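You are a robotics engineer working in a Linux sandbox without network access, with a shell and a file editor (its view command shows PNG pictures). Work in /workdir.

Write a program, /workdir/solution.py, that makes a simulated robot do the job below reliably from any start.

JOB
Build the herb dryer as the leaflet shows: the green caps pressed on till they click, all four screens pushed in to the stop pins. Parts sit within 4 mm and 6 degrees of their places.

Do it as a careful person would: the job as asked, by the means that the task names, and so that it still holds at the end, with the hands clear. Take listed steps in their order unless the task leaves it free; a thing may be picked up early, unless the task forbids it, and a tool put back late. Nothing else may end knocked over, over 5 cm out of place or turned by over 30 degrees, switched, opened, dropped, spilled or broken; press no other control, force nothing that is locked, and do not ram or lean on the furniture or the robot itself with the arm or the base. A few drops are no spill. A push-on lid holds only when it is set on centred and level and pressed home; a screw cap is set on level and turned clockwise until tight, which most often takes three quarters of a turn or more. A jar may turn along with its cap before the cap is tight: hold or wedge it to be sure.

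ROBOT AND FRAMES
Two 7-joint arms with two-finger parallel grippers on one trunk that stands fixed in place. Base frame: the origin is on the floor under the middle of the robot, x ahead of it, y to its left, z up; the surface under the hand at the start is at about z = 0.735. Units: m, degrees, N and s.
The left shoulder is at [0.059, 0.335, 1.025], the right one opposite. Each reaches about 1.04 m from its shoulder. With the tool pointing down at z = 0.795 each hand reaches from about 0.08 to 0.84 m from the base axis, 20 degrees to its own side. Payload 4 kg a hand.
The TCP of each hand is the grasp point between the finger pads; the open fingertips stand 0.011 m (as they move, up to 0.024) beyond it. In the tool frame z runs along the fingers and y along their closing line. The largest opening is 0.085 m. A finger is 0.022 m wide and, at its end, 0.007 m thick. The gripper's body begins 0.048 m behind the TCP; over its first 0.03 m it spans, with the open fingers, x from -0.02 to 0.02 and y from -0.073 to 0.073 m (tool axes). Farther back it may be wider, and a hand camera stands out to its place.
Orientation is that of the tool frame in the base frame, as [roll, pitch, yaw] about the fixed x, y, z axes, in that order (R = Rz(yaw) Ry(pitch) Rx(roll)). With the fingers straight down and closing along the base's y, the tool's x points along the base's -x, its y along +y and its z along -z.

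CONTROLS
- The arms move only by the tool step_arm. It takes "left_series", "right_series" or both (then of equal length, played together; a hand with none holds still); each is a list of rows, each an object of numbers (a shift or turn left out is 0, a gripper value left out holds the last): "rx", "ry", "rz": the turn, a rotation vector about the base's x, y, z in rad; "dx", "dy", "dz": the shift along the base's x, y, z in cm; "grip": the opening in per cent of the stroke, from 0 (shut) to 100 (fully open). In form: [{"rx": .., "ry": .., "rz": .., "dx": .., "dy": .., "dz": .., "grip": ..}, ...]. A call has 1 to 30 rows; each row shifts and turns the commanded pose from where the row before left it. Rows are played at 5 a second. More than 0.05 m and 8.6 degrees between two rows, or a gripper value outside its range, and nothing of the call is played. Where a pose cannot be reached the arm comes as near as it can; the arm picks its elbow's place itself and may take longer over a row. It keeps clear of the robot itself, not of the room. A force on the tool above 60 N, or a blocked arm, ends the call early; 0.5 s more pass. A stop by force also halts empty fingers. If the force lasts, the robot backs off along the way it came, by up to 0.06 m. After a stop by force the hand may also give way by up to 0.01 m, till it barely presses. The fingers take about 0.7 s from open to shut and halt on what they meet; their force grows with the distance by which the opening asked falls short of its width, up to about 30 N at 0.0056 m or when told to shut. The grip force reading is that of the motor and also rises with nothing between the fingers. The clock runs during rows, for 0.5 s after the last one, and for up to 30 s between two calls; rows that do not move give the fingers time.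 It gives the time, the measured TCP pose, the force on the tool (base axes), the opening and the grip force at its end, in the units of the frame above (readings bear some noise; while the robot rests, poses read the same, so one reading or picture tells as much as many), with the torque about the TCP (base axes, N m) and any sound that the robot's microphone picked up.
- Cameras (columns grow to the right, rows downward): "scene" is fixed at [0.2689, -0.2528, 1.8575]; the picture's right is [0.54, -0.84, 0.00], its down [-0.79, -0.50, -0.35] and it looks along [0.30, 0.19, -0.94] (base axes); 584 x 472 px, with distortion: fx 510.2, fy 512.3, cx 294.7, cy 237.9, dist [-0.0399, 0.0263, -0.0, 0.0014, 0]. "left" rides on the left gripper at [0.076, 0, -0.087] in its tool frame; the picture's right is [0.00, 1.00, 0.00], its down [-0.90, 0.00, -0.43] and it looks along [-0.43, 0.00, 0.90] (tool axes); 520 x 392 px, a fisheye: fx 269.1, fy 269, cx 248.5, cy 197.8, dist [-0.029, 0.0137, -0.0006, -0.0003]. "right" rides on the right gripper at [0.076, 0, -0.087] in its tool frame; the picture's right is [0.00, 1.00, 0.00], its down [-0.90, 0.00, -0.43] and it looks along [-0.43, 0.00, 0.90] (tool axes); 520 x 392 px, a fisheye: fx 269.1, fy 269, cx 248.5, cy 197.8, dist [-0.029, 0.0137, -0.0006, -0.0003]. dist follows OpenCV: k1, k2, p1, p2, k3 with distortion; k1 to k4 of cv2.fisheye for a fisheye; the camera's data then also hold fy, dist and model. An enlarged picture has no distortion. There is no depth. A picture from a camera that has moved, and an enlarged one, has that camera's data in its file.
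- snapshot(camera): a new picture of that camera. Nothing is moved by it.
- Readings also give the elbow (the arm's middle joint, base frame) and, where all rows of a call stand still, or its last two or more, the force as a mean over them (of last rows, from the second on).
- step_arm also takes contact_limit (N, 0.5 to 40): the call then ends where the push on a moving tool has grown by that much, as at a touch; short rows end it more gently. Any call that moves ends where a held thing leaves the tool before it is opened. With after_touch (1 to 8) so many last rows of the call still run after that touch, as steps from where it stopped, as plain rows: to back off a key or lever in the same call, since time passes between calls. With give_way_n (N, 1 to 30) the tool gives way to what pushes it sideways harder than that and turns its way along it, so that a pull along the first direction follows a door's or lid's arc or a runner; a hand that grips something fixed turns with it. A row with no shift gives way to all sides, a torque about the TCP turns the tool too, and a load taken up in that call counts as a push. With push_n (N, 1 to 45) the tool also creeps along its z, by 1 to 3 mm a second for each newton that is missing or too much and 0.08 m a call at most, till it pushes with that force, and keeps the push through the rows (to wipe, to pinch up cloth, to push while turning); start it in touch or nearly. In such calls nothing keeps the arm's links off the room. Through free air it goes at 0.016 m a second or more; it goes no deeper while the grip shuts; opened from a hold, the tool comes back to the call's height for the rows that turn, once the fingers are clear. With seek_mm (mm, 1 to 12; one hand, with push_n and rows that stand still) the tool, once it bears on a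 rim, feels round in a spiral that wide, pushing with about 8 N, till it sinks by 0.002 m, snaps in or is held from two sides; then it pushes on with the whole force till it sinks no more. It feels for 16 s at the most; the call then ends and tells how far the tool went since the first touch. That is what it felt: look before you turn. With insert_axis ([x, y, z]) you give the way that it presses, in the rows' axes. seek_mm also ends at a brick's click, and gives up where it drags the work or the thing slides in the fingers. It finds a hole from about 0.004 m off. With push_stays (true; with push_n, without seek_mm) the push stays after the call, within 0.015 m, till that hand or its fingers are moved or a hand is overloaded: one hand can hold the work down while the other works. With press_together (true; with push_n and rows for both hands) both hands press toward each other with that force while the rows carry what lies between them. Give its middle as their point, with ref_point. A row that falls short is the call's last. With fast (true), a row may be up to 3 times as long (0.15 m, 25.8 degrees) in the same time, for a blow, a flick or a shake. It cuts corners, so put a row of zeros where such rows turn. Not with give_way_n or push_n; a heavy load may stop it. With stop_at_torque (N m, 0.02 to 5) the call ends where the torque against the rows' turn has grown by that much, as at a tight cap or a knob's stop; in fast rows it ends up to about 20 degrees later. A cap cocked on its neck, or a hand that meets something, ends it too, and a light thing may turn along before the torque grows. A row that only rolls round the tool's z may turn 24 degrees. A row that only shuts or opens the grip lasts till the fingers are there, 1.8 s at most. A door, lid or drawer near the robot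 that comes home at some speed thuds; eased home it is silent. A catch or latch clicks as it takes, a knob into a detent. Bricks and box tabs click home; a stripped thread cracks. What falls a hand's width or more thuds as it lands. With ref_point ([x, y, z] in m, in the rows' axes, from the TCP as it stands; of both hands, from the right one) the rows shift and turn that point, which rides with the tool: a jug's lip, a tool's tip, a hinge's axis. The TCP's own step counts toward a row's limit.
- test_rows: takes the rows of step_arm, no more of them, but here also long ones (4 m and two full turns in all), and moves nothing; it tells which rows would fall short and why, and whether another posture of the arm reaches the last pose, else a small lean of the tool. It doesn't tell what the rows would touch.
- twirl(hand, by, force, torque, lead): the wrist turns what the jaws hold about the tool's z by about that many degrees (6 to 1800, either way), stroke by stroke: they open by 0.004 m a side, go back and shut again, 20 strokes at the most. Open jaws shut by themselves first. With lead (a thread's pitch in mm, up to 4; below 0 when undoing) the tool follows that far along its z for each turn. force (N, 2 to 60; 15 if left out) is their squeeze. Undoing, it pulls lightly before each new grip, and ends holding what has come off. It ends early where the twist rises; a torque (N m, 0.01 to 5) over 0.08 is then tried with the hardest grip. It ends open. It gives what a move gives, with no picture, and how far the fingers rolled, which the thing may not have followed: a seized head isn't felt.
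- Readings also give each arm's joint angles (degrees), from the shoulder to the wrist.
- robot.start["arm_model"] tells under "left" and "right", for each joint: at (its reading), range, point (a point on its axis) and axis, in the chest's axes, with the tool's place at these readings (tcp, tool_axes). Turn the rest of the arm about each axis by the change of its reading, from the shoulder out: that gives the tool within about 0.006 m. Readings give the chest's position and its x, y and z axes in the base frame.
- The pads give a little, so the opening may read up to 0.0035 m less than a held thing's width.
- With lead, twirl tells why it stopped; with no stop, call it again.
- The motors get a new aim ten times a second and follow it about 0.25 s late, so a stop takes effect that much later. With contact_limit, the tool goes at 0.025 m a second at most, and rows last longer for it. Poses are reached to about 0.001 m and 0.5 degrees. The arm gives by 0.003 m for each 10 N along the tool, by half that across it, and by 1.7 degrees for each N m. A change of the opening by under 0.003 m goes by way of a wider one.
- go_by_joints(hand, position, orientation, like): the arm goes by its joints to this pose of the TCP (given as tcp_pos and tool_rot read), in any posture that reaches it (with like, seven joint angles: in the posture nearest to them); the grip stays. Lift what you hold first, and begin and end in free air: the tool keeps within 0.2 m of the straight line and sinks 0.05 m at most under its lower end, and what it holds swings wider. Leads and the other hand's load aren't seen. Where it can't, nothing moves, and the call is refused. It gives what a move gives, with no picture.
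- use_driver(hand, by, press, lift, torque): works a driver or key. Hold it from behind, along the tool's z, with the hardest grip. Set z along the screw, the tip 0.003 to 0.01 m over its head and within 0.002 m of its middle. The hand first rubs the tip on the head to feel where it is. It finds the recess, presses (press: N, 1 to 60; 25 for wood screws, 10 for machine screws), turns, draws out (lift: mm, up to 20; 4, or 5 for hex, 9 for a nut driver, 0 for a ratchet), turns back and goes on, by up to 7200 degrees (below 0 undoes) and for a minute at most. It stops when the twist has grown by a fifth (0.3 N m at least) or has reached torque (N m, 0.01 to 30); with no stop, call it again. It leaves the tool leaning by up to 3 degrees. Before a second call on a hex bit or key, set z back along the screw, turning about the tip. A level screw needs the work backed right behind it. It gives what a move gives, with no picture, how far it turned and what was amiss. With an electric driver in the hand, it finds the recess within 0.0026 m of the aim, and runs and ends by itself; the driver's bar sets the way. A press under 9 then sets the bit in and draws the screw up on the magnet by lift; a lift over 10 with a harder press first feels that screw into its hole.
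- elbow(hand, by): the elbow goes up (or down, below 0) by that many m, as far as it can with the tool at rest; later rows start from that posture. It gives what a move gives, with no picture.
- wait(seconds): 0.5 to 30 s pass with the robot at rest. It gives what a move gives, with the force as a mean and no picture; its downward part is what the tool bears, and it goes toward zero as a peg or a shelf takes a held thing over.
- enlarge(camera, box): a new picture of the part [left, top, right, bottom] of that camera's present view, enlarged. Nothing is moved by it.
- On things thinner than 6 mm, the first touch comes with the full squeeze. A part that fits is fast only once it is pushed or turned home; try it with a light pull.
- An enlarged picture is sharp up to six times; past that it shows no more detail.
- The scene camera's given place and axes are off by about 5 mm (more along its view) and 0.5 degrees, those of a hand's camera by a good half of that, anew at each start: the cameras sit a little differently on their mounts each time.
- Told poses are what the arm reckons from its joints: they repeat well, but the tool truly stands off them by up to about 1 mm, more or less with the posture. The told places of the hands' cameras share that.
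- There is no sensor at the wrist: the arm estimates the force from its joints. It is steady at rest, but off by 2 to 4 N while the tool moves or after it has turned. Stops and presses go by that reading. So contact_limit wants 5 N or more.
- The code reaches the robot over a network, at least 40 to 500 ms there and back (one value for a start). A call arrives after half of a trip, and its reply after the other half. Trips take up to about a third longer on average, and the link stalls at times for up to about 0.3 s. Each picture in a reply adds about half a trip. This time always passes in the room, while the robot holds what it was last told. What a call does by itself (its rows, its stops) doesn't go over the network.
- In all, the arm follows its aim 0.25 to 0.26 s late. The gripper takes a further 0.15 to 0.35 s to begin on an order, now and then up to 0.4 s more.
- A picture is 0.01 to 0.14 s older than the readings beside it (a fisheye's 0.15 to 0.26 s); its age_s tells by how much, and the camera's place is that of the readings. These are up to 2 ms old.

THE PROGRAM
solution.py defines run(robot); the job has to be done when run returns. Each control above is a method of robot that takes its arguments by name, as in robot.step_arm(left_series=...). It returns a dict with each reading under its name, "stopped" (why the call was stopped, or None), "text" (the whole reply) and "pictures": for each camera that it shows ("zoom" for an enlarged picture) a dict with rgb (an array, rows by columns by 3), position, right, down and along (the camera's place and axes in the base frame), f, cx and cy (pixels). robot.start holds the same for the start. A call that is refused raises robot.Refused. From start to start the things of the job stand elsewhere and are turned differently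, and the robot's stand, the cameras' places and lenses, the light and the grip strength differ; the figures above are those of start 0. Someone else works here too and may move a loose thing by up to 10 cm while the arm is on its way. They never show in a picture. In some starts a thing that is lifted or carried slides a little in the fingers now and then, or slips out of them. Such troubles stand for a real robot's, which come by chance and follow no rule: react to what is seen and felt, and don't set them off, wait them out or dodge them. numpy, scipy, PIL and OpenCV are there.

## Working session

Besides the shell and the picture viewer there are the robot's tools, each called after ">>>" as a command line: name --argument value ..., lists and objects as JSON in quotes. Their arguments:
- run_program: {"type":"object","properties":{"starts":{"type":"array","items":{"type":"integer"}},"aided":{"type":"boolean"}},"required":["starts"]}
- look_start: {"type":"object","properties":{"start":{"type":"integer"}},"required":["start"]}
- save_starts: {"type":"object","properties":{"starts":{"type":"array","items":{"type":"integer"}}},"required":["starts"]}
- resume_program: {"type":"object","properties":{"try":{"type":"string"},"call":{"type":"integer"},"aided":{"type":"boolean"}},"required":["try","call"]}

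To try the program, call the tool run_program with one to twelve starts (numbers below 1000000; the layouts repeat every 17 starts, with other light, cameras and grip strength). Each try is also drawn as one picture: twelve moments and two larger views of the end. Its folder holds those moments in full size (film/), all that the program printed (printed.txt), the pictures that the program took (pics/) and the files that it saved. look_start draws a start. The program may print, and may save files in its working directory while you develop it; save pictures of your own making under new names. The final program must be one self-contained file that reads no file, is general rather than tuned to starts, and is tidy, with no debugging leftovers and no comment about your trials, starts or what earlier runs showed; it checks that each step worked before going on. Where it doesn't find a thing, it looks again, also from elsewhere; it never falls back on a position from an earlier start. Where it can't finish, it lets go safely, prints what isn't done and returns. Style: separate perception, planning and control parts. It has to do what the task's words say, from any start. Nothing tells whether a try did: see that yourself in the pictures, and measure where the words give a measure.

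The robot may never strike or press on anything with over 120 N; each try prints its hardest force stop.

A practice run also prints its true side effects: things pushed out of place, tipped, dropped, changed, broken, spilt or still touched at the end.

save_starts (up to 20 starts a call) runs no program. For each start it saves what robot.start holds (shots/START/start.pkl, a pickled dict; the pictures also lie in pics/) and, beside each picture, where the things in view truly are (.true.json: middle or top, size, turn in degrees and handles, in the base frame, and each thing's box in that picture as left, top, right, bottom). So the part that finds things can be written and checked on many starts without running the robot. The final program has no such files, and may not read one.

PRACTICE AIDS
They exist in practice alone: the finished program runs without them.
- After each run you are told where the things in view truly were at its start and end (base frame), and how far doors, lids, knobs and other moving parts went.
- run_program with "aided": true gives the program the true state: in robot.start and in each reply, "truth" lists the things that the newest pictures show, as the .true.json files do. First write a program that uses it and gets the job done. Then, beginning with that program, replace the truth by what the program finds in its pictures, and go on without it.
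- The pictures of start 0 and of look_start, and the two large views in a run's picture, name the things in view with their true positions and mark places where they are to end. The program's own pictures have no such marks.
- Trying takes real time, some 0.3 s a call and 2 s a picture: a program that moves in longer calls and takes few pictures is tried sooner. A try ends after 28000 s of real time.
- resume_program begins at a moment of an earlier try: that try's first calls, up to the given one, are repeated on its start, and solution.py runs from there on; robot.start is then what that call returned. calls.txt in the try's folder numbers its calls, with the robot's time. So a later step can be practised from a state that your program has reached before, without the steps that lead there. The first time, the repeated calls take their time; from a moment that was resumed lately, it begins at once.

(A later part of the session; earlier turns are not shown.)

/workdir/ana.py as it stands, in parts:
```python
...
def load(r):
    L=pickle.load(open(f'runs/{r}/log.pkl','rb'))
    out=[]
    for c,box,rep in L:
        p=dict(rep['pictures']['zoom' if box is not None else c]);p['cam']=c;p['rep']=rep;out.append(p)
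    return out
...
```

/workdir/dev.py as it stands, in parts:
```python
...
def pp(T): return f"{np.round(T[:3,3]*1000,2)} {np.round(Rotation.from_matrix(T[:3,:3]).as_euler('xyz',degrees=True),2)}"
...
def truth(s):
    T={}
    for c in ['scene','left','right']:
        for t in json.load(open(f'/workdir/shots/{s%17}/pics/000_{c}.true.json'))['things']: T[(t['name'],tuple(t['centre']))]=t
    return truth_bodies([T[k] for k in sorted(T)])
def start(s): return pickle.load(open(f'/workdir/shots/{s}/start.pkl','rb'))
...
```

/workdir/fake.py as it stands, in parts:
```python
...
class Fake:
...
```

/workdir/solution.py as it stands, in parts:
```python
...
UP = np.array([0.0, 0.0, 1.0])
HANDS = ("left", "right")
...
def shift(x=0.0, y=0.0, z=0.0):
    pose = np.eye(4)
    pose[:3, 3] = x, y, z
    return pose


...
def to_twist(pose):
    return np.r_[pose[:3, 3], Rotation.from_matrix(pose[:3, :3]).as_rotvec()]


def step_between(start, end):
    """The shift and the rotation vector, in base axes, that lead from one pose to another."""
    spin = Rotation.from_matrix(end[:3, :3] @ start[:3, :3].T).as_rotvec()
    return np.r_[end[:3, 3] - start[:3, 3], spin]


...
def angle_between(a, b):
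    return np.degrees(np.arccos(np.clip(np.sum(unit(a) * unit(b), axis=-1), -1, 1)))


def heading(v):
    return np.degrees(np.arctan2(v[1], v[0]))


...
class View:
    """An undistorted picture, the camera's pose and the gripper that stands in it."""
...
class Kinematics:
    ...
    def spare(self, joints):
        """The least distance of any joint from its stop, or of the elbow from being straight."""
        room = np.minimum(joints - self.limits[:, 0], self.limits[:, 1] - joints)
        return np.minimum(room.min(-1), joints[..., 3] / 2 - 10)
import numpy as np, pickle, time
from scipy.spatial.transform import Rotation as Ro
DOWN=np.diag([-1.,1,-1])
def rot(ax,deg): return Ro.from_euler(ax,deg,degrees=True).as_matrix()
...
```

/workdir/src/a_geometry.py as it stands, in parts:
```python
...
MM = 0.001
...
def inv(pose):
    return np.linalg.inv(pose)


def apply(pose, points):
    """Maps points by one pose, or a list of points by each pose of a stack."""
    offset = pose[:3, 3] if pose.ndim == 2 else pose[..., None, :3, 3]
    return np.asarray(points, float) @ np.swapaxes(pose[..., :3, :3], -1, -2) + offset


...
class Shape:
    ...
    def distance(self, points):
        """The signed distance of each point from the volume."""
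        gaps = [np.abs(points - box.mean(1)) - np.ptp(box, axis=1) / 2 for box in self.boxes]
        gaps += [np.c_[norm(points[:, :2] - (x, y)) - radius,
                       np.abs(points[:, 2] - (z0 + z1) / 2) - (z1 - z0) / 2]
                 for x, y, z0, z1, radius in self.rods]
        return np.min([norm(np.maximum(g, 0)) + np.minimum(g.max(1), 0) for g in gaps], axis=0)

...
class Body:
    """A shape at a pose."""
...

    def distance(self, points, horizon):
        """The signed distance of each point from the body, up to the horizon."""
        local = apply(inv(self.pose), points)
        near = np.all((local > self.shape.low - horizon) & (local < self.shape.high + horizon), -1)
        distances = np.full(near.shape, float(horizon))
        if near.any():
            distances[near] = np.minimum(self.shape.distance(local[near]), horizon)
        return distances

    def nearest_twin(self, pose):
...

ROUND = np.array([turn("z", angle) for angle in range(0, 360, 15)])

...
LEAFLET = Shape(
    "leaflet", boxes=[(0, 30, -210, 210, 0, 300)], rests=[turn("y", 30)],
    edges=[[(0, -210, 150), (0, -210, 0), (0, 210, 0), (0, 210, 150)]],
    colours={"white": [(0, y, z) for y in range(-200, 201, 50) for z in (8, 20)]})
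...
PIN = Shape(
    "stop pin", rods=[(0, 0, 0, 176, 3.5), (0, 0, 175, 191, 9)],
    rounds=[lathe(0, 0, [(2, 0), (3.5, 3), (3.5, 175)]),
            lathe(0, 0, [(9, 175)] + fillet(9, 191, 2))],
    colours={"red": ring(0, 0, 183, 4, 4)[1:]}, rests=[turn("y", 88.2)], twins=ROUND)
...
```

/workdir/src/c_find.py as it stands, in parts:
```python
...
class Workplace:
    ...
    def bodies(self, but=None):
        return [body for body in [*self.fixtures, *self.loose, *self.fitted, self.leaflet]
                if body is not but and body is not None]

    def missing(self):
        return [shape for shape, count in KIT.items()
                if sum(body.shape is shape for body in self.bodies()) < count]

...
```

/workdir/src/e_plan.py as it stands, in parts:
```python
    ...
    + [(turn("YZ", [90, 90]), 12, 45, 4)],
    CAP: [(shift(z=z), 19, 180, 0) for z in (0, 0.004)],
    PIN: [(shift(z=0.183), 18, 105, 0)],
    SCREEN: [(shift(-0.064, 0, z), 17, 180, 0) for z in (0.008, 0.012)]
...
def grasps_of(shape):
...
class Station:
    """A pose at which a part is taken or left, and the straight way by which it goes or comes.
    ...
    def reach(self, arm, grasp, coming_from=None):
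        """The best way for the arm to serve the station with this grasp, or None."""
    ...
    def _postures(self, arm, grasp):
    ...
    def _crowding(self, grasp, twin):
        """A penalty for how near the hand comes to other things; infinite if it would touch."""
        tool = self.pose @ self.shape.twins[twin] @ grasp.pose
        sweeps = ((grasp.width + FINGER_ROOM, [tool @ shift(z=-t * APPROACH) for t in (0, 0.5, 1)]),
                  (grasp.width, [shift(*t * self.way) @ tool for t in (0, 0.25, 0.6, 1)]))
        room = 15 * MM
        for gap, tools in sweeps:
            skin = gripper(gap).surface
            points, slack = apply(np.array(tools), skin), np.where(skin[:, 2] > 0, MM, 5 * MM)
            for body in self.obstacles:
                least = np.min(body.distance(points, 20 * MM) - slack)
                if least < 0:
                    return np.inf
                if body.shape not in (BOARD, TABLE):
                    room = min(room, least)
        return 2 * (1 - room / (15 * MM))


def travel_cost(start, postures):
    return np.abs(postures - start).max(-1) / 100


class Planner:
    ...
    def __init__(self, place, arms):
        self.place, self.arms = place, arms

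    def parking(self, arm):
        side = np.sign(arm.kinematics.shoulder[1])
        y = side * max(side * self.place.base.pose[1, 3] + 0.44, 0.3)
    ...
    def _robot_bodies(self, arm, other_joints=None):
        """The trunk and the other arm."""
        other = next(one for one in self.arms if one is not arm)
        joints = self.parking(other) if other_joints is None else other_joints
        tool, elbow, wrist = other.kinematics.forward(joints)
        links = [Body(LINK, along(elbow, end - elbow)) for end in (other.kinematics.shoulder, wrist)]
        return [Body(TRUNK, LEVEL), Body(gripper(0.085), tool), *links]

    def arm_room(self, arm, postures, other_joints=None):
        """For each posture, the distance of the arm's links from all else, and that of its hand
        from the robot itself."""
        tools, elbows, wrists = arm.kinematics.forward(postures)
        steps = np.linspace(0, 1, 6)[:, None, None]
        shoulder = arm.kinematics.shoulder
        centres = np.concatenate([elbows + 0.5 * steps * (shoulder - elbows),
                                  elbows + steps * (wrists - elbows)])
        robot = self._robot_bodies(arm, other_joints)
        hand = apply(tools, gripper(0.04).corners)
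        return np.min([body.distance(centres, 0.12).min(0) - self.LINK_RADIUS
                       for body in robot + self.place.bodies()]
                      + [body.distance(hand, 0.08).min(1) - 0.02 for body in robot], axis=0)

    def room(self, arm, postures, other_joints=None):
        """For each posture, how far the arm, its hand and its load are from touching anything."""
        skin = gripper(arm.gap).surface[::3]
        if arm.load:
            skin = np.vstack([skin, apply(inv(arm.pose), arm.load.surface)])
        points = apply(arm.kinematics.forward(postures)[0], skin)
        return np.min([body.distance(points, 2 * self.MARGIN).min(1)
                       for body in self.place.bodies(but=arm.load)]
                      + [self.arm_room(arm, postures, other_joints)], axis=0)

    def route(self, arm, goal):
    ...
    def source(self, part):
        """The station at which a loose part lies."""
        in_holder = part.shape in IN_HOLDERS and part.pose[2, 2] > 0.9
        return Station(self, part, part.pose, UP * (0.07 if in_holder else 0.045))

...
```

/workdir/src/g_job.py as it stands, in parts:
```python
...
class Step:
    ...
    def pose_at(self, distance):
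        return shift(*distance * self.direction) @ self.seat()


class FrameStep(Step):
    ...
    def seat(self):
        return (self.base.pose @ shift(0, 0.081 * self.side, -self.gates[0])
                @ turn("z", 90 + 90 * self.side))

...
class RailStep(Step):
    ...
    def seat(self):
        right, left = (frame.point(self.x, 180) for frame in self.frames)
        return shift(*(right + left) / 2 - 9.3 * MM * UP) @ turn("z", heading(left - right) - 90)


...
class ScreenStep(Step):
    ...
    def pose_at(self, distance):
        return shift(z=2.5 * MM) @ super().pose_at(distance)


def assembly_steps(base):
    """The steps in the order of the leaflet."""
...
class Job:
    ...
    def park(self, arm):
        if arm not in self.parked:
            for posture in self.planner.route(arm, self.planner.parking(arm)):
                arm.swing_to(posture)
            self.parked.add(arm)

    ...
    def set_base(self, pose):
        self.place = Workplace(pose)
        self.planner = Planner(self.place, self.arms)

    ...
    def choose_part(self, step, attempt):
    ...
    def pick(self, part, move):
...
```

View /workdir/start0/pics/000_scene.png

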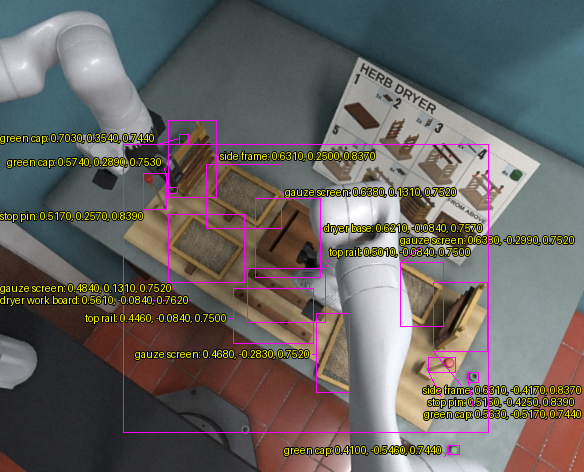

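```bash
cd /workdir && cat ana.py xlib.py mont.py; ls runs/007_start0 runs/006_start0 runs/006_start0/pics | head -60; python3 -c "
import json
for t in json.load(open('shots/0/pics/000_scene.true.json'))['things']: print({k:v for k,v in t.items() if k!='box'})"
```

```text
import pickle,numpy as np,cv2
from mont import mont
np.set_printoptions(precision=4,suppress=True,linewidth=200)
def load(r):
    L=pickle.load(open(f'runs/{r}/log.pkl','rb'))
    out=[]
    for c,box,rep in L:
        p=dict(rep['pictures']['zoom' if box is not None else c]);p['cam']=c;p['rep']=rep;out.append(p)
    return out
def lab(im,t):
    im=np.ascontiguousarray(im[...,::-1]);cv2.putText(im,str(t),(5,30),0,1,(0,255,255),2);return im
def proj(p,X):
    C=np.array([p['right'],p['down'],p['along']]);v=(X-p['position'])@C.T
    return np.stack([p['f']*v[...,0]/v[...,2]+p['cx'],p['f']*v[...,1]/v[...,2]+p['cy']],-1)
def rect(p,o,u,v,ur,vr,s=4,gamma=0.6,grid=10):
    a=np.arange(ur[0],ur[1],1/s);b=np.arange(vr[1],vr[0],-1/s)
    A,B=np.meshgrid(a,b);X=np.array(o)+A[...,None]*np.array(u)/1e3+B[...,None]*np.array(v)/1e3
    m=proj(p,X).astype(np.float32)
    im=cv2.remap(p['rgb'][...,::-1].copy(),m[...,0],m[...,1],cv2.INTER_CUBIC)
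    im=(255*(im/255.)**gamma).astype(np.uint8);g=im.copy()
    for k in range(int(np.ceil(ur[0]/grid))*grid,ur[1],grid):
        x=int((k-ur[0])*s);cv2.line(g,(x,0),(x,9999),(255,255,0),1)
    for k in range(int(np.ceil(vr[0]/grid))*grid,vr[1],grid):
        y=int((vr[1]-k)*s);cv2.line(g,(0,y),(9999,y),(255,255,0),1)
    im=cv2.addWeighted(im,0.8,g,0.2,0)
    for k in range(int(np.ceil(ur[0]/grid))*grid,ur[1],grid): cv2.putText(im,str(k),(int((k-ur[0])*s)-8,12),0,0.35,(0,255,255),1)
    for k in range(int(np.ceil(vr[0]/grid))*grid,vr[1],grid): cv2.putText(im,str(k),(0,int((vr[1]-k)*s)+4),0,0.35,(0,255,255),1)
    return im
import numpy as np, pickle, time
from scipy.spatial.transform import Rotation as Ro
DOWN=np.diag([-1.,1,-1])
def rot(ax,deg): return Ro.from_euler(ax,deg,degrees=True).as_matrix()
class X:
    def __init__(s,robot):
        s.r=robot; s.last=robot.start; s.log=[]
    def pose(s,h):
        return np.array(s.last[h+'_tcp_pos']),Ro.from_euler('xyz',s.last[h+'_tool_rot'],degrees=True).as_matrix()
    def rows(s,h,dp,rv,n,grip=None,**kw):
        row=dict(dx=dp[0]*100/n,dy=dp[1]*100/n,dz=dp[2]*100/n,rx=rv[0]/n,ry=rv[1]/n,rz=rv[2]/n)
        row={k:float(v) for k,v in row.items()}
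        if grip is not None: row['grip']=grip
        while n>0:
            s.last=s.r.step_arm(**{h+'_series':[row]*min(n,30)},**kw); n-=30
            if s.last['stopped']: break
        s.show(h); return s.last
    def show(s,h):
        l=s.last
        extra=[x for x in l['text'].split('\n') if not x.startswith(('left_','right_','chest','clock','left joints','right joints'))]
        print(l['clock'],h,l[h+'_tcp_pos'],l[h+'_tool_rot'],'F',l[h+'_contact_force'],'T',l[h+'_torque'],'gap',l[h+'_finger_gap'],l[h+'_grasp_force'],'q',l[h+'_joint angles'],'el',l[h+'_elbow'],extra)
    def go(s,h,p,R=None,step=0.03,grip=None,**kw):
        p0,R0=s.pose(h)
        rv=np.zeros(3) if R is None else Ro.from_matrix(R@R0.T).as_rotvec()
        dp=np.array(p)-p0
        n=int(max(1,np.ceil(np.linalg.norm(dp)/step),np.ceil(np.linalg.norm(rv)/0.12)))
        return s.rows(h,dp,rv,n,grip,**kw)
    def grip(s,h,g): return s.rows(h,np.zeros(3),np.zeros(3),1,g)
    def snap(s,c):
        r=s.r.snapshot(camera=c); s.log.append((c,None,r)); return r['pictures'][c]
    def zoom(s,c,box):
        r=s.r.enlarge(camera=c,box=[int(v) for v in box]); s.log.append((c,box,r)); return r['pictures']['zoom']
    def save(s): pickle.dump(s.log,open('log.pkl','wb'))
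    def campose(s,h):
        p,R=s.pose(h)
        return p+R@np.array([0.076,0,-0.0865]),R@np.array([[0,1,0],[-0.9026,0,-0.4305],[-0.4305,0,0.9026]]).T
    def zoom_at(s,h,c,r):
        o,C=s.campose(h)
        v=C.T@(np.array(c)-o); d=np.linalg.norm(v); th=np.arccos(v[2]/d); u=v[:2]/np.linalg.norm(v[:2])*th*(1-0.029*th**2)*269+[248.5,197.8]
        k=269*r/d
        return s.zoom(h,[max(0,u[0]-k),max(0,u[1]-k),min(520,u[0]+k),min(392,u[1]+k)])
    def view(s,h,target,dist,yaw,elev,off=10):
        """camera on the side given by yaw (0: toward robot), looking down by elev at target, off deg above its axis"""
        tilt=90-elev-25.5+off
        R=rot('z',yaw)@rot('y',-tilt)@DOWN
        d=rot('z',yaw)@np.array([np.cos(np.radians(elev)),0,-np.sin(np.radians(elev))])
        p=np.array(target)-d*dist-R@np.array([0.076,0,-0.0865])
        print('view tcp',p.round(3))
        return s.go(h,p,R)
import sys,cv2,numpy as np
def mont(files,out,cols=2,scale=1.0):
    ims=[cv2.imread(f) if isinstance(f,str) else f for f in files]
    ims=[cv2.resize(i,None,fx=scale,fy=scale,interpolation=cv2.INTER_CUBIC if scale>1 else cv2.INTER_AREA) for i in ims]
    h=max(i.shape[0] for i in ims);w=max(i.shape[1] for i in ims)
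    rows=(len(ims)+cols-1)//cols
    M=np.zeros((h*rows,w*cols,3),np.uint8)
    for k,i in enumerate(ims):
        M[k//cols*h:k//cols*h+i.shape[0],k%cols*w:k%cols*w+i.shape[1]]=i
        if isinstance(files[k],str): cv2.putText(M,files[k].split('/')[-1],(k%cols*w+3,k//cols*h+12),0,0.4,(0,255,255),1)
    cv2.imwrite(out,M)
if __name__=='__main__':
    mont(sys.argv[4:],sys.argv[1],int(sys.argv[2]),float(sys.argv[3]))
runs/006_start0:
calls.txt
film
film.png
log.pkl
pics
printed.txt
solution.py

runs/006_start0/pics:
000_left.json
000_left.png
000_right.json
000_right.png
000_scene.json
000_scene.png
003_zoom.json
003_zoom.png
011_zoom.json
011_zoom.png
014_zoom.json
014_zoom.png
019_zoom.json
019_zoom.png
020_zoom.json
020_zoom.png
026_zoom.json
026_zoom.png
027_zoom.json
027_zoom.png
028_zoom.json
028_zoom.png
030_zoom.json
030_zoom.png
033_zoom.json
033_zoom.png
037_zoom.json
037_zoom.png
038_zoom.json
038_zoom.png

runs/007_start0:
calls.txt
film
film.png
pics
printed.txt
solution.py
{'name': 'side frame', 'centre': [0.631, 0.25, 0.837], 'size': [0.018, 0.12, 0.187], 'yaw': -90.0, 'tilt': 1, 'foot_top_z': [0.744, 0.931]}
{'name': 'top rail', 'centre': [0.501, -0.084, 0.75], 'size': [0.196, 0.02, 0.012], 'yaw': -90.0, 'tilt': 0, 'foot_top_z': [0.744, 0.756]}
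{'name': 'stop pin', 'centre': [0.517, 0.257, 0.839], 'size': [0.018, 0.018, 0.191], 'yaw': -90.0, 'tilt': 1, 'foot_top_z': [0.744, 0.935]}
{'name': 'side frame', 'centre': [0.631, -0.417, 0.837], 'size': [0.018, 0.12, 0.187], 'yaw': 90.0, 'tilt': 1, 'foot_top_z': [0.744, 0.931]}
{'name': 'top rail', 'centre': [0.446, -0.084, 0.75], 'size': [0.196, 0.02, 0.012], 'yaw': -90.0, 'tilt': 0, 'foot_top_z': [0.744, 0.756]}
{'name': 'stop pin', 'centre': [0.515, -0.425, 0.839], 'size': [0.018, 0.018, 0.191], 'yaw': -90.0, 'tilt': 1, 'foot_top_z': [0.744, 0.935]}
{'name': 'gauze screen', 'centre': [0.484, 0.131, 0.752], 'size': [0.15, 0.124, 0.016], 'yaw': -90.0, 'tilt': 0, 'foot_top_z': [0.744, 0.76]}
{'name': 'gauze screen', 'centre': [0.468, -0.283, 0.752], 'size': [0.15, 0.124, 0.016], 'yaw': 9.0, 'tilt': 0, 'foot_top_z': [0.744, 0.76]}
{'name': 'gauze screen', 'centre': [0.638, 0.131, 0.752], 'size': [0.15, 0.124, 0.016], 'yaw': -90.0, 'tilt': 0, 'foot_top_z': [0.744, 0.76]}
{'name': 'gauze screen', 'centre': [0.638, -0.299, 0.752], 'size': [0.15, 0.124, 0.016], 'yaw': -90.0, 'tilt': 0, 'foot_top_z': [0.744, 0.76]}
{'name': 'green cap', 'centre': [0.574, 0.289, 0.753], 'size': [0.019, 0.019, 0.018], 'yaw': 154.0, 'tilt': 0, 'foot_top_z': [0.744, 0.762]}
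{'name': 'green cap', 'centre': [0.563, -0.517, 0.744], 'size': [0.019, 0.019, 0.018], 'yaw': 58.0, 'tilt': 180, 'foot_top_z': [0.735, 0.753]}
{'name': 'green cap', 'centre': [0.703, 0.354, 0.744], 'size': [0.019, 0.019, 0.018], 'yaw': 142.0, 'tilt': 0, 'foot_top_z': [0.735, 0.753]}
{'name': 'green cap', 'centre': [0.41, -0.546, 0.744], 'size': [0.019, 0.019, 0.018], 'yaw': -94.0, 'tilt': 0, 'foot_top_z': [0.735, 0.753]}
{'name': 'dryer work board', 'centre': [0.561, -0.084, 0.762], 'size': [0.8, 0.3, 0.054], 'yaw': -90.0, 'tilt': 0, 'foot_top_z': [0.735, 0.789]}
{'name': 'dryer base', 'centre': [0.621, -0.084, 0.757], 'size': [0.22, 0.156, 0.026], 'yaw': -90.0, 'tilt': 0, 'foot_top_z': [0.744, 0.77]}
```

```bash
cd /workdir && python3 - <<'EOF'
import re
p='src/a_geometry.py';s=open(p).read()
s=s.replace('''    def distance(self, points, horizon):
        """The signed distance of each point from the body, up to the horizon."""
        local = apply(inv(self.pose), points)
        near = np.all((local > self.shape.low - horizon) & (local < self.shape.high + horizon), -1)
        distances = np.full(near.shape, float(horizon))
        if near.any():
            distances[near] = np.minimum(self.shape.distance(local[near]), horizon)
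        return distances
''','''    def distance(self, points, horizon):
        """The signed distance of each point from the body, up to the horizon."""
        local = apply(inv(self.pose), points)
        near = np.all((local > self.shape.low - horizon) & (local < self.shape.high + horizon), -1)
        distances = np.full(near.shape, float(horizon))
        if near.any():
            distances[near] = np.minimum(self.shape.distance(local[near]), horizon)
        return distances
''')
s=s.replace('''ROUND = np.array(''','''def bodies_near(bodies, points, horizon):
    """Those of the bodies that come within the horizon of the points' bounding box."""
    coordinates = np.ascontiguousarray(points.reshape(-1, 3).T)
    low, high = coordinates.min(1) - horizon, coordinates.max(1) + horizon
    corners = [apply(body.pose, body.shape.corners) for body in bodies]
    return [body for body, at in zip(bodies, corners)
            if np.all(at.min(0) < high) and np.all(at.max(0) > low)]


ROUND = np.array(''',1)
open(p,'w').write(s)
p='src/e_plan.py';s=open(p).read()
s=s.replace('''            for body in self.obstacles:
                least''','''            for body in bodies_near(self.obstacles, points, 20 * MM):
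                least''')
s=s.replace('''        return np.min([body.distance(centres, 0.12).min(0) - self.LINK_RADIUS
                       for body in robot + self.place.bodies()]
                      + [body.distance(hand, 0.08).min(1) - 0.02 for body in robot], axis=0)
''','''        return np.minimum(
            clearance(robot + self.place.bodies(), centres, 0.12).min(0) - self.LINK_RADIUS,
            clearance(robot, hand, 0.08).min(1) - 0.02)
''')
s=s.replace('''        return np.min([body.distance(points, 2 * self.MARGIN).min(1)
                       for body in self.place.bodies(but=arm.load)]
                      + [self.arm_room(arm, postures, other_joints)], axis=0)
''','''        return np.minimum(
            clearance(self.place.bodies(but=arm.load), points, 2 * self.MARGIN).min(1),
            self.arm_room(arm, postures, other_joints))
''')
s=s.replace('''        self.place, self.arms = place, arms

    def parking''','''        self.place, self.arms = place, arms
        self.parking = {arm: self._parking(arm) for arm in arms}

    def _parking''').replace('self.parking(other)','self.parking[other]')
s=s.replace('''def travel_cost(''','''def clearance(bodies, points, horizon):
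    """The distance of each point from the nearest of the bodies, up to the horizon."""
    distances = np.full(points.shape[:-1], float(horizon))
    for body in bodies_near(bodies, points, horizon):
        distances = np.minimum(distances, body.distance(points, horizon))
    return distances


def travel_cost(''',1)
open(p,'w').write(s)
p='src/g_job.py';s=open(p).read()
s=s.replace('self.planner.parking(arm)','self.planner.parking[arm]')
open(p,'w').write(s)
EOF
export OMP_NUM_THREADS=1 OPENBLAS_NUM_THREADS=1; time python3 fake.py 0
```

```text
0 clock 727 pics 113 swings 115 cpu 44 fra:r1>0,484,c4 fra:l15v>15v,496,c5 rai:r0>0,220,c9 rai:r15v>15v,180,c4 cap:l30v>30v,160,c9 cap:l15v>15v,248,c5 cap:r0>0,288,c4 cap:r45^>45v,144,c7*(13s) cap:r15v>75^,196,c8 pin:r15^>15^,220,c8 left stop pin: no grasp brings the stop pin to its place Stopped because the left stop pin could not be fitted. Not done: left stop pin, screen 1, screen 2, screen 3, screen 4.
real	0m45.288s
user	0m42.823s
sys	0m0.510s
```

```bash
cd /workdir && cat > state.py <<'EOF'
from fake import *
def state(n,upto):
    Bs=truth(n);robot=Fake(n);job=Job(robot);job.set_base(Bs[0].pose);w=job.place
    try: w.leaflet=Body(LEAFLET,pickle.load(open(f'/tmp/leaf{n}.pkl','rb')))
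    except Exception: pass
    w.loose=Bs[1:];job.steps=assembly_steps(w.base)
    for st in job.steps[:upto]:
        p=job.choose_part(st,0);p.pose=st.seat();w.loose.remove(p);w.fitted.append(p);st.part=p
    return job
EOF
cat > t10.py <<'EOF'
from state import *
job=state(0,9);st=job.steps[9];part=job.choose_part(st,0);P=job.planner
way=(st.gates[0]+0.018)*st.direction
goal=Station(P,part,st.pose_at(0),way);src=P.source(part)
for g in grasps_of(PIN):
    o=[]
    for arm in job.arms:
        a=src.reach(arm,g);b=goal.reach(arm,g)
        j,c=goal._postures(arm,g)
        o+=[a and round(a.cost,1),b and round(b.cost,1),int(np.isfinite(c.min(1)).sum())]
    print(pp(g.pose),g.area,g.sight,o,sum(np.isfinite(goal._crowding(g,t)) for t in range(24)))
EOF
python3 t10.py
```

```text
[-13.53   0.   179.37] [ 0. 75.  0.] 308 0.0 [np.float64(5.9), None, 9, np.float64(5.7), None, 10] 0
[-16.91   0.   178.47] [ 0. 75.  0.] 272 0.0 [np.float64(5.9), None, 9, np.float64(5.7), None, 10] 0
[-19.33   0.   177.82] [ 0. 75.  0.] 232 0.0 [np.float64(5.9), None, 9, np.float64(5.7), None, 10] 0
[-21.26   0.   177.3 ] [ 0. 75.  0.] 200 0.0 [np.float64(5.9), None, 9, np.float64(5.7), None, 10] 0
[-23.67   0.   176.66] [ 0. 75.  0.] 156 0.0 [np.float64(5.9), None, 9, np.float64(5.7), None, 10] 0
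[-14.01   0.   183.  ] [-0. 90.  0.] 300 0.0 [np.float64(4.3), None, 10, np.float64(4.2), None, 11] 0
[-17.51   0.   183.  ] [-0. 90.  0.] 248 0.0 [np.float64(4.3), None, 10, np.float64(4.2), None, 11] 0
[-20.01   0.   183.  ] [-0. 90.  0.] 208 0.0 [np.float64(4.3), None, 10, np.float64(4.2), None, 11] 0
[-22.01   0.   183.  ] [-0. 90.  0.] 192 0.0 [np.float64(4.3), None, 10, np.float64(4.2), None, 11] 0
[-13.53   0.   186.63] [180.  75. 180.] 308 0.0 [np.float64(3.0), None, 9, np.float64(3.0), None, 11] 0
[-16.91   0.   187.53] [180.  75. 180.] 280 0.0 [np.float64(3.0), None, 9, np.float64(3.0), None, 11] 0
[-19.33   0.   188.18] [180.  75. 180.] 224 0.0 [np.float64(3.0), None, 9, np.float64(3.0), None, 11] 0
[-21.26   0.   188.7 ] [180.  75. 180.] 184 0.0 [np.float64(3.0), None, 9, np.float64(3.0), None, 11] 0
[-12.13   0.   190.  ] [180.  60. 180.] 316 0.0 [np.float64(2.0), None, 9, np.float64(2.1), None, 10] 0
[-15.16   0.   191.75] [180.  60. 180.] 276 0.0 [np.float64(2.0), None, 9, np.float64(2.1), None, 10] 0
[-17.33   0.   193.  ] [180.  60. 180.] 224 0.0 [np.float64(2.0), None, 9, np.float64(2.0), None, 10] 0
[-19.06   0.   194.  ] [180.  60. 180.] 180 0.0 [np.float64(2.0), None, 9, np.float64(2.0), None, 10] 0
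[ -9.91   0.   192.91] [180.  45. 180.] 312 0.0 [np.float64(1.2), None, 8, np.float64(1.3), None, 10] 0
[-12.38   0.   195.38] [180.  45. 180.] 276 0.0 [np.float64(1.2), None, 8, np.float64(1.3), None, 10] 0
[-14.15   0.   197.15] [180.  45. 180.] 224 0.0 [np.float64(1.2), None, 8, np.float64(1.3), None, 10] 0
[-15.56   0.   198.56] [180.  45. 180.] 188 0.0 [np.float64(1.2), None, 8, np.float64(1.3), None, 9] 0
[ -7.     0.   195.13] [180.  30. 180.] 312 1.0 [np.float64(0.7), None, 5, np.float64(0.9), None, 8] 0
[ -8.75   0.   198.16] [180.  30. 180.] 260 1.0 [np.float64(0.7), None, 5, np.float64(0.9), None, 8] 0
[-10.     0.   200.33] [180.  30. 180.] 224 1.0 [np.float64(0.7), None, 5, np.float64(0.9), None, 8] 0
[-11.     0.   202.06] [180.  30. 180.] 184 1.0 [np.float64(0.7), None, 5, np.float64(0.9), None, 8] 0
[ -3.63   0.   196.53] [180.  15. 180.] 304 1.0 [np.float64(0.4), None, 0, None, None, 0] 0
[ -4.53   0.   199.91] [180.  15. 180.] 264 1.0 [np.float64(0.4), None, 0, None, None, 0] 0
[ -5.18   0.   202.33] [180.  15. 180.] 220 1.0 [np.float64(0.4), None, 0, None, None, 0] 24
[ -5.7    0.   204.26] [180.  15. 180.] 180 1.0 [np.float64(0.4), None, 0, None, None, 0] 24
[ -0.     0.   197.01] [180.   0. 180.] 300 1.0 [np.float64(0.3), None, 0, None, None, 0] 0
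[ -0.     0.   200.51] [180.   0. 180.] 252 1.0 [np.float64(0.3), None, 0, None, None, 0] 24
[ -0.     0.   203.01] [180.   0. 180.] 216 1.0 [np.float64(0.3), None, 0, None, None, 0] 24
[ -0.     0.   205.01] [180.   0. 180.] 180 1.0 [np.float64(0.3), None, 0, None, None, 0] 24
[ -0.     0.   207.51] [180.   0. 180.] 144 1.0 [np.float64(0.3), None, 0, None, None, 0] 24
[  3.63   0.   196.53] [180. -15. 180.] 304 1.0 [np.float64(0.4), None, 0, None, None, 0] 0
[  4.53   0.   199.91] [180. -15. 180.] 264 1.0 [np.float64(0.4), None, 0, None, None, 0] 0
[  5.18   0.   202.33] [180. -15. 180.] 220 1.0 [np.float64(0.4), None, 0, None, None, 0] 24
[  5.7    0.   204.26] [180. -15. 180.] 180 1.0 [np.float64(0.4), None, 0, None, None, 0] 24
[  7.     0.   195.13] [180. -30. 180.] 312 0.0 [np.float64(0.7), None, 5, np.float64(0.8), None, 8] 0
[  8.75   0.   198.16] [180. -30. 180.] 260 0.0 [np.float64(0.7), None, 5, np.float64(0.8), None, 8] 0
[ 10.     0.   200.33] [180. -30. 180.] 224 0.0 [np.float64(0.7), None, 5, np.float64(0.8), None, 8] 0
[ 11.     0.   202.06] [180. -30. 180.] 184 0.0 [np.float64(0.7), None, 5, np.float64(0.8), None, 8] 0
[  9.91   0.   192.91] [180. -45. 180.] 312 0.0 [np.float64(1.2), None, 8, np.float64(1.3), None, 10] 0
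[ 12.38   0.   195.38] [180. -45. 180.] 276 0.0 [np.float64(1.2), None, 8, np.float64(1.3), None, 10] 0
[ 14.15   0.   197.15] [180. -45. 180.] 224 0.0 [np.float64(1.2), None, 8, np.float64(1.3), None, 10] 0
[ 15.56   0.   198.56] [180. -45. 180.] 188 0.0 [np.float64(1.2), None, 8, np.float64(1.3), None, 9] 0
[ 12.13   0.   190.  ] [180. -60. 180.] 316 1.0 [np.float64(2.0), None, 9, np.float64(2.1), None, 10] 0
[ 15.16   0.   191.75] [180. -60. 180.] 276 1.0 [np.float64(2.0), None, 9, np.float64(2.1), None, 10] 0
[ 17.33   0.   193.  ] [180. -60. 180.] 224 1.0 [np.float64(2.0), None, 9, np.float64(2.0), None, 10] 0
[ 19.06   0.   194.  ] [180. -60. 180.] 180 1.0 [np.float64(2.0), None, 9, np.float64(2.0), None, 10] 0
[ 13.53   0.   186.63] [180. -75. 180.] 308 0.0 [np.float64(3.0), None, 9, np.float64(3.0), None, 11] 0
[ 16.91   0.   187.53] [180. -75. 180.] 280 0.0 [np.float64(3.0), None, 9, np.float64(3.0), None, 11] 0
[ 19.33   0.   188.18] [180. -75. 180.] 224 0.0 [np.float64(3.0), None, 9, np.float64(3.0), None, 11] 0
[ 21.26   0.   188.7 ] [180. -75. 180.] 184 0.0 [np.float64(3.0), None, 9, np.float64(3.0), None, 11] 0
[ 14.01   0.   183.  ] [  0. -90.   0.] 300 0.0 [np.float64(4.3), None, 10, np.float64(4.2), None, 11] 0
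[ 17.51   0.   183.  ] [  0. -90.   0.] 256 0.0 [np.float64(4.3), None, 10, np.float64(4.2), None, 11] 0
[ 20.01   0.   183.  ] [  0. -90.   0.] 208 0.0 [np.float64(4.3), None, 10, np.float64(4.2), None, 11] 0
[ 22.01   0.   183.  ] [  0. -90.   0.] 192 0.0 [np.float64(4.3), None, 10, np.float64(4.2), None, 11] 0
[ 13.53   0.   179.37] [  0. -75.   0.] 308 0.0 [np.float64(5.9), None, 9, np.float64(5.7), None, 10] 0
[ 16.91   0.   178.47] [  0. -75.   0.] 272 0.0 [np.float64(5.9), None, 9, np.float64(5.7), None, 10] 0
[ 19.33   0.   177.82] [  0. -75.   0.] 232 0.0 [np.float64(5.9), None, 9, np.float64(5.7), None, 10] 0
[ 21.26   0.   177.3 ] [  0. -75.   0.] 200 0.0 [np.float64(5.9), None, 9, np.float64(5.7), None, 10] 0
[ 23.67   0.   176.66] [  0. -75.   0.] 156 0.0 [np.float64(5.9), None, 9, np.float64(5.7), None, 10] 0<sys>:0: UserWarning: Gimbal lock detected. Setting third angle to zero since it is not possible to uniquely determine all angles.
```

```bash
cd /workdir && python3 - <<'EOF'
p='src/e_plan.py';s=open(p).read()
s=s.replace("CAP: [(shift(z=z), 19, 180, 0) for z in (0, 0.004)],","CAP: [(shift(z=z), 19, 180, 0) for z in (0, 0.005)],")
s=s.replace("PIN: [(shift(z=0.183), 18, 105, 0)],","PIN: [(shift(z=z), 18, 105, 0) for z in (0.183, 0.188)],")
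open(p,'w').write(s)
EOF
cat > devlog.py <<'EOF'


# ---------------- development logging (not part of the final program)
import pickle as _pickle, time as _time, traceback as _tb
_LOG = open("log.txt", "w"); _FITS = open("fits.pkl", "wb"); _S = dict(n=0, clock=0.0, fit=0, quiet=0, truth={})
def _log(*a): print(f"[{_S['n']} {_S['clock']:.0f}s]", *a, file=_LOG, flush=True)
def _r(v, k=1): return "(" + " ".join(f"{x:.{k}f}" for x in v) + ")"
def _pp(T): return _r(T[:3, 3] * 1000) + _r(Rotation.from_matrix(T[:3, :3]).as_euler("xyz", degrees=True))
def _tw(t): return _r(t[:3] * 1000) + _r(np.degrees(t[3:]))
class _Proxy:
    def __init__(s, robot): s._r = robot; s.start = robot.start; s.Refused = robot.Refused
    def __getattr__(s, name):
        def call(**kw):
            try: r = getattr(s._r, name)(**kw)
            except s.Refused as e:
                _S['n'] += 1; _log("REFUSED", name, e); raise
            _S['n'] += 1; _S['clock'] = r.get('clock', _S['clock'])
            for k, p in (r.get('pictures') or {}).items(): p['tag'] = f"{_S['n']:03d}_{k}"
            for t in r.get('truth') or []:
                key = (t['name'], tuple(t['centre']), t.get('yaw'), t.get('tilt'))
                if key not in _S['truth']: _S['truth'][key] = 1; _log("  truth", *key)
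            if name in ('snapshot', 'enlarge'): return r
            h = kw.get('hand') or ('left' if 'left_series' in kw else 'right')
            extra = [x[:150] for x in r['text'].split('\n') if x and not x.startswith(('left_', 'right_', 'chest', 'clock', 'left joints', 'right joints', 'truth'))]
            rows = kw.get(h + '_series')
            what = f"rows{len(rows)}" + _r([10 * sum(x.get(k, 0) for x in rows) for k in ('dx', 'dy', 'dz')]) + (f" grip{rows[-1]['grip']:.0f}" if 'grip' in rows[-1] else '') + ''.join(f" {k}={v}" for k, v in kw.items() if 'series' not in k) if rows else name
            if name != 'wait' or extra: _log("  >", h[0], what, _r(np.array(r[h + '_tcp_pos']) * 1000), 'F' + _r(r[h + '_contact_force'], 0), f"gap{r[h + '_finger_gap'] * 1000:.1f}", *extra)
            return r
        return call
_vinit = View.__init__
def _view_init(s, picture, *a): _vinit(s, picture, *a); s.tag = picture.get('tag'); s.meta = {k: picture.get(k) for k in ('f', 'cx', 'cy', 'dist', 'model')}
View.__init__ = _view_init
def _dumpv(views): return [(v.tag, v.meta, v.pose, v.hand.pose, v.hand.shape.boxes[4, 1, 0] * 2, v.board_tint) for v in views]
_fit_body = fit_body
def fit_body(body, views, others, spread, frame=None):
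    f = _fit_body(body, views, others, spread, frame); _S['fit'] += 1
    _pickle.dump(dict(id=_S['fit'], call=_S['n'], shape=body.shape.name, pose=body.pose, views=_dumpv(views), others=[(o.shape.name, o.pose) for o in others], spread=spread, frame=frame, out=f.pose, support=f.support), _FITS); _FITS.flush()
    mid = shift(*body.shape.middle)
    _log("    fit" if _S['quiet'] else "  fit", f"#{_S['fit']}", body.shape.name, f"s{f.support:.2f}", _pp(f.pose), 'd' + _tw(step_between(body.pose @ mid, f.pose @ mid)))
    return f
def _wrap(cls, name, after=None, quiet=False, before=None):
    real = getattr(cls, name)
    def f(s, *a, **k):
        _log(name.upper(), before(s, *a) if before else ''); _S['quiet'] += quiet
        try: r = real(s, *a, **k)
        except Setback as e:
            if not hasattr(e, 'told'): e.told = 1; _log("SETBACK in", name, e)
            raise
        finally: _S['quiet'] -= quiet
        if after: _log(name.upper(), '->', after(s, r, *a))
        return r
    setattr(cls, name, f)
def _desc(s, m, part, goal):
    t = lambda T: f"{angle_between(T[:3, 2], -UP):.0f}{'^' if T[2, 0] > 0.05 else 'v' if T[2, 0] < -0.05 else ''}/{heading(T[:, 0] if abs(T[2, 0]) < .9 else T[:, 2]):.0f}"
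    return f"{m.arm.hand} {t(m.pick.pose @ m.grasp.pose)}>{t(m.place.pose @ m.grasp.pose)} area{m.grasp.area} cost{m.cost:.1f} {_pp(m.grasp.pose)}" + ('' if m.station is goal else ' STAGE ' + _pp(m.place.pose))
_wrap(Job, 'calibrate', lambda s, r, arm: f"{arm.hand} mount {_tw(to_twist(arm.mount))} base {_pp(r)}", True)
_wrap(Job, 'survey', lambda s, r, *a: f"missing {[m.name for m in s.place.missing()]} leaflet {s.place.leaflet and _pp(s.place.leaflet.pose)} " + ' '.join(b.shape.name.split()[-1] + _r(b.middle * 1000, 0) for b in s.place.loose), True)
_wrap(Job, 'fit_part', before=lambda s, step, n: f"===== {step.name} try {n}")
_wrap(Job, 'inspect_loose', lambda s, r, p: _pp(p.pose), True)
_wrap(Planner, 'next_transfer', _desc)
for _n in DEV_WRAPS: _wrap(Job, _n)
_run = run
def run(robot):
    for h in HANDS: robot.start['pictures'][h]['tag'] = '000_' + h
    t = _time.time()
    try: _run(_Proxy(robot))
    except Exception: _log("CRASH", _tb.format_exc()); print(_tb.format_exc()[-700:])
    print(f"calls {_S['n']} clock {_S['clock']:.0f} real {_time.time() - t:.0f} cpu {_time.process_time():.0f}")
EOF
cat > build.sh <<'EOF'
#!/bin/bash
cd /workdir
if [ "$1" = final ]; then cat src/*.py > solution.py; else
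(cat src/*.py; echo; echo "DEV_WRAPS=[n for n in 'pick lay_down pass_gate insert confirm free_hands press_home push_home final_check'.split() if hasattr(Job,n)]"; cat devlog.py $2) > solution.py; fi
python3 -m py_compile solution.py && wc -l solution.py
EOF
chmod +x build.sh; ./build.sh
export OMP_NUM_THREADS=1 OPENBLAS_NUM_THREADS=1; (python3 fake.py 0 2 > /tmp/f1.txt 2>&1 &  python3 fake.py 6 3 > /tmp/f2.txt 2>&1; wait); cat /tmp/f1.txt /tmp/f2.txt
```

```text
1828 solution.py
0 clock 1067 pics 157 swings 170 cpu 81 fra:r1>0,484,c4 fra:l15v>15v,496,c5 rai:r0>0,220,c9 rai:r15v>15v,180,c4 cap:l30v>30v,160,c9 cap:l15v>15v,272,c5 cap:r0>0,288,c4 cap:r45^>45v,144,c7*(15s) cap:r15v>75^,184,c9(10s) pin:r30v>30v,184,c7 pin:r30v>30v,184,c8 scr:r30v>30v,164,c9 scr:l15^>15^,224,c5 scr:r15^>15^,248,c6 scr:r30^>30^,148,c9 screen 4: the right arm has no free path Stopped because the screen 4 could not be fitted. Not done: screen 4.
2 clock 249 pics 40 swings 46 cpu 13 fra:r15v>15v,496,c5 fra:l1>0,440,c6 rear rail: no grasp brings the top rail to its place Stopped because the rear rail could not be fitted. Not done: rear rail, front rail, right cap of the rear rail, left cap of the rear rail, right cap of the front rail, left cap of the front rail, right stop pin, left stop pin, screen 1, screen 2, screen 3, screen 4.
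6 clock 975 pics 152 swings 156 cpu 71 fra:r15v>15v,496,c4 fra:l1>0,484,c3 rai:l0>0,220,c6 rai:l15v>15v,180,c4 cap:r0>0,288,c4 cap:l0>0,288,c4 cap:l30v>30v,212,c6(9s) cap:r15v>15v,272,c5 pin:r30v>30v,184,c7 pin:l30v>30v,184,c7 scr:l30v>30v,164,c8 scr:r30^>30^,164,c6 scr:r15^>15^,248,c6 scr:r30^>30^,148,c7 The herb dryer is built.
3 clock 816 pics 133 swings 124 cpu 86 fra:r1>0,484,c4 fra:l1>0,484,c4 rai:r15v>15v,180,c4 rai:r15v>15v,180,c4 cap:r0>0,288,c5 cap:l15v>15v,272,c5(8s) cap:r0>0,288,c4 cap:l15v>15v,272,c4 pin:r15v>15v,220,c6 pin:l30v>30v,184,c7(22s) scr:l15^>15^,224,c3*(11s) scr:l30v>30v,200,c7 screen 1: the left arm has no free path Stopped because the screen 1 could not be fitted. Not done: screen 1, screen 2, screen 3, screen 4.
```

```bash
cd /workdir && export OMP_NUM_THREADS=1 OPENBLAS_NUM_THREADS=1; nohup python3 fake.py 1 4 5 7 8 9 10 11 12 13 14 15 16 > /tmp/f3.txt 2>&1 &
```

```text
(no output)
```

>>> run_program --starts '[6,0,10]' --aided true

```text
start 6: the program ran to its end; ended at 1253 s after 395 calls; force stops 0; side effects: none; picture: runs/008_start6/film.png
truly, at the start (base frame, m): side frame middle [0.531, 0.349, 0.837], turned -90.0 degrees; top rail middle [0.401, 0.016, 0.75], turned -90.0 degrees; stop pin middle [0.417, 0.357, 0.839], turned -90.0 degrees; side frame middle [0.531, -0.317, 0.837], turned 90.0 degrees; top rail middle [0.346, 0.016, 0.75], turned -90.0 degrees; stop pin middle [0.415, -0.325, 0.839], turned -90.0 degrees; gauze screen middle [0.384, 0.231, 0.752], turned -90.0 degrees; gauze screen middle [0.384, -0.199, 0.752], turned -90.0 degrees; gauze screen middle [0.538, 0.231, 0.752], turned -90.0 degrees; gauze screen middle [0.538, -0.199, 0.752], turned -90.0 degrees; green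 cap middle [0.502, 0.458, 0.744], turned -127.0 degrees; green cap middle [0.362, -0.489, 0.744], turned -9.0 degrees; green cap middle [0.313, 0.129, 0.753], turned -179.0 degrees; green cap middle [0.313, -0.361, 0.753], turned 84.0 degrees; dryer base middle [0.521, 0.016, 0.757], turned -90.0 degrees; dryer work board middle [0.461, 0.016, 0.762], turned -90.0 degrees
truly, at the end (base frame, m): side frame middle [0.521, -0.058, 0.845], turned 90.0 degrees; top rail middle [0.401, 0.016, 0.75], turned -90.0 degrees; stop pin middle [0.417, 0.357, 0.839], turned -90.0 degrees; side frame middle [0.531, -0.318, 0.837], turned 90.0 degrees; top rail middle [0.346, 0.016, 0.75], turned -90.0 degrees; stop pin middle [0.415, -0.325, 0.839], turned -90.0 degrees; gauze screen middle [0.384, 0.231, 0.752], turned -90.0 degrees; gauze screen middle [0.384, -0.199, 0.752], turned -90.0 degrees; gauze screen middle [0.538, 0.231, 0.752], turned -90.0 degrees; gauze screen middle [0.538, -0.199, 0.752], turned -90.0 degrees; green cap middle [0.502, 0.458, 0.744], turned -127.0 degrees; green cap middle [0.362, -0.489, 0.744], turned -9.0 degrees; green cap middle [0.313, 0.129, 0.753], turned -179.0 degrees; green cap middle [0.313, -0.361, 0.753], turned 84.0 degrees; dryer work board middle [0.461, 0.016, 0.762], turned -90.0 degrees; dryer base middle [0.521, 0.016, 0.757], turned -90.0 degrees
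right side frame: the side frame is not where it was
right side frame: the side frame is not where it was
right side frame: the side frame is not where it was
right side frame True [ 0.3  0.5 -1.7 -1.4  0.2 -0.1]
left side frame: the side frame is not where it was
left side frame: the side frame is not where it was
left side frame: the side frame is not where it was
left side frame: the side frame is not where it was
left side frame: the side frame is not where it was
Stopped because the left side frame could not be fitted. Not done: left side frame, rear rail, front rail, right cap of the rear rail, left cap of the rear rail, right cap of the front rail, left cap of the front rail, right stop pin, left stop pin, screen 1, screen 2, screen 3, screen 4.
calls 395 clock 1253 real 2018 cpu 767

start 0: the program ran to its end; ended at 847 s after 236 calls; force stops 0; side effects: none; picture: runs/008_start0/film.png
truly, at the start (base frame, m): side frame middle [0.631, 0.25, 0.837], turned -90.0 degrees; top rail middle [0.501, -0.084, 0.75], turned -90.0 degrees; stop pin middle [0.517, 0.257, 0.839], turned -90.0 degrees; side frame middle [0.631, -0.417, 0.837], turned 90.0 degrees; top rail middle [0.446, -0.084, 0.75], turned -90.0 degrees; stop pin middle [0.515, -0.425, 0.839], turned -90.0 degrees; gauze screen middle [0.484, 0.131, 0.752], turned -90.0 degrees; gauze screen middle [0.468, -0.283, 0.752], turned 9.0 degrees; gauze screen middle [0.638, 0.131, 0.752], turned -90.0 degrees; gauze screen middle [0.638, -0.299, 0.752], turned -90.0 degrees; green cap middle [0.574, 0.289, 0.753], turned 154.0 degrees; green cap middle [0.563, -0.517, 0.744], turned 58.0 degrees; green cap middle [0.703, 0.354, 0.744], turned 142.0 degrees; green cap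 middle [0.41, -0.546, 0.744], turned -94.0 degrees; dryer work board middle [0.561, -0.084, 0.762], turned -90.0 degrees; dryer base middle [0.621, -0.084, 0.757], turned -90.0 degrees
truly, at the end (base frame, m): side frame middle [0.631, 0.25, 0.837], turned -90.0 degrees; top rail middle [0.501, -0.084, 0.75], turned -90.0 degrees; stop pin middle [0.517, 0.257, 0.839], turned -90.0 degrees; side frame middle [0.631, -0.417, 0.837], turned 90.0 degrees; top rail middle [0.446, -0.084, 0.75], turned -90.0 degrees; stop pin middle [0.515, -0.425, 0.839], turned -90.0 degrees; gauze screen middle [0.484, 0.131, 0.752], turned -90.0 degrees; gauze screen middle [0.468, -0.283, 0.752], turned 9.0 degrees; gauze screen middle [0.638, 0.131, 0.752], turned -90.0 degrees; gauze screen middle [0.638, -0.299, 0.752], turned -90.0 degrees; green cap middle [0.574, 0.289, 0.753], turned 154.0 degrees; green cap middle [0.563, -0.517, 0.744], turned 58.0 degrees; green cap middle [0.703, 0.354, 0.744], turned 142.0 degrees; green cap middle [0.41, -0.546, 0.744], turned -94.0 degrees
right side frame: the side frame is not where it was
right side frame: the side frame is not where it was
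right side frame: no grasp brings the side frame to its place
right side frame: no grasp brings the side frame to its place
right side frame: the side frame is not where it was
Stopped because the right side frame could not be fitted. Not done: right side frame, left side frame, rear rail, front rail, right cap of the rear rail, left cap of the rear rail, right cap of the front rail, left cap of the front rail, right stop pin, left stop pin, screen 1, screen 2, screen 3, screen 4.
calls 236 clock 846 real 1579 cpu 680

start 10: the program ran to its end; ended at 1228 s after 392 calls; force stops 0; side effects: none; picture: runs/008_start10/film.png
truly, at the start (base frame, m): side frame middle [0.581, 0.249, 0.837], turned -90.0 degrees; top rail middle [0.412, -0.081, 0.75], turned 98.0 degrees; stop pin middle [0.467, 0.257, 0.839], turned -90.0 degrees; side frame middle [0.581, -0.417, 0.837], turned 90.0 degrees; top rail middle [0.34, -0.009, 0.741], turned -88.0 degrees; stop pin middle [0.465, -0.425, 0.839], turned -90.0 degrees; gauze screen middle [0.434, 0.131, 0.752], turned -90.0 degrees; gauze screen middle [0.434, -0.299, 0.752], turned -90.0 degrees; gauze screen middle [0.588, 0.131, 0.752], turned -90.0 degrees; gauze screen middle [0.588, -0.299, 0.752], turned -90.0 degrees; green cap middle [0.472, 0.367, 0.744], turned 110.0 degrees; green cap middle [0.588, -0.478, 0.753], turned 107.0 degrees; green cap middle [0.566, 0.315, 0.753], turned -141.0 degrees; green cap middle [0.471, -0.547, 0.744], turned 129.0 degrees; dryer work board middle [0.511, -0.084, 0.762], turned -90.0 degrees; dryer base middle [0.571, -0.084, 0.757], turned -90.0 degrees
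truly, at the end (base frame, m): side frame middle [0.571, -0.16, 0.845], turned 90.0 degrees; top rail middle [0.412, -0.081, 0.75], turned 98.0 degrees; stop pin middle [0.467, 0.257, 0.839], turned -90.0 degrees; side frame middle [0.581, -0.418, 0.837], turned 90.0 degrees; top rail middle [0.34, -0.009, 0.741], turned -88.0 degrees; stop pin middle [0.465, -0.425, 0.839], turned -90.0 degrees; gauze screen middle [0.434, 0.131, 0.752], turned -90.0 degrees; gauze screen middle [0.434, -0.299, 0.752], turned -90.0 degrees; gauze screen middle [0.588, 0.131, 0.752], turned -90.0 degrees; gauze screen middle [0.588, -0.299, 0.752], turned -90.0 degrees; green cap middle [0.472, 0.367, 0.744], turned 110.0 degrees; green cap middle [0.588, -0.478, 0.753], turned 107.0 degrees; green cap middle [0.566, 0.315, 0.753], turned -141.0 degrees; green cap middle [0.471, -0.547, 0.744], turned 129.0 degrees
truly, parts that move: door lever turns from 0 (shut) to 40 (open) degrees: -0 at the start, -0 to -0 on the way, -0 at the end
right side frame: the side frame is not where it was
right side frame: the side frame is not where it was
right side frame: the side frame is not where it was
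right side frame True [ 0.3  1.4 -1.9  0.2  0.   0.2]
left side frame: the side frame is not where it was
left side frame: the side frame is not where it was
left side frame: the side frame is not where it was
left side frame: the side frame is not where it was
left side frame: the side frame is not where it was
Stopped because the left side frame could not be fitted. Not done: left side frame, rear rail, front rail, right cap of the rear rail, left cap of the rear rail, right cap of the front rail, left cap of the front rail, right stop pin, left stop pin, screen 1, screen 2, screen 3, screen 4.
calls 392 clock 1228 real 2087 cpu 830
```

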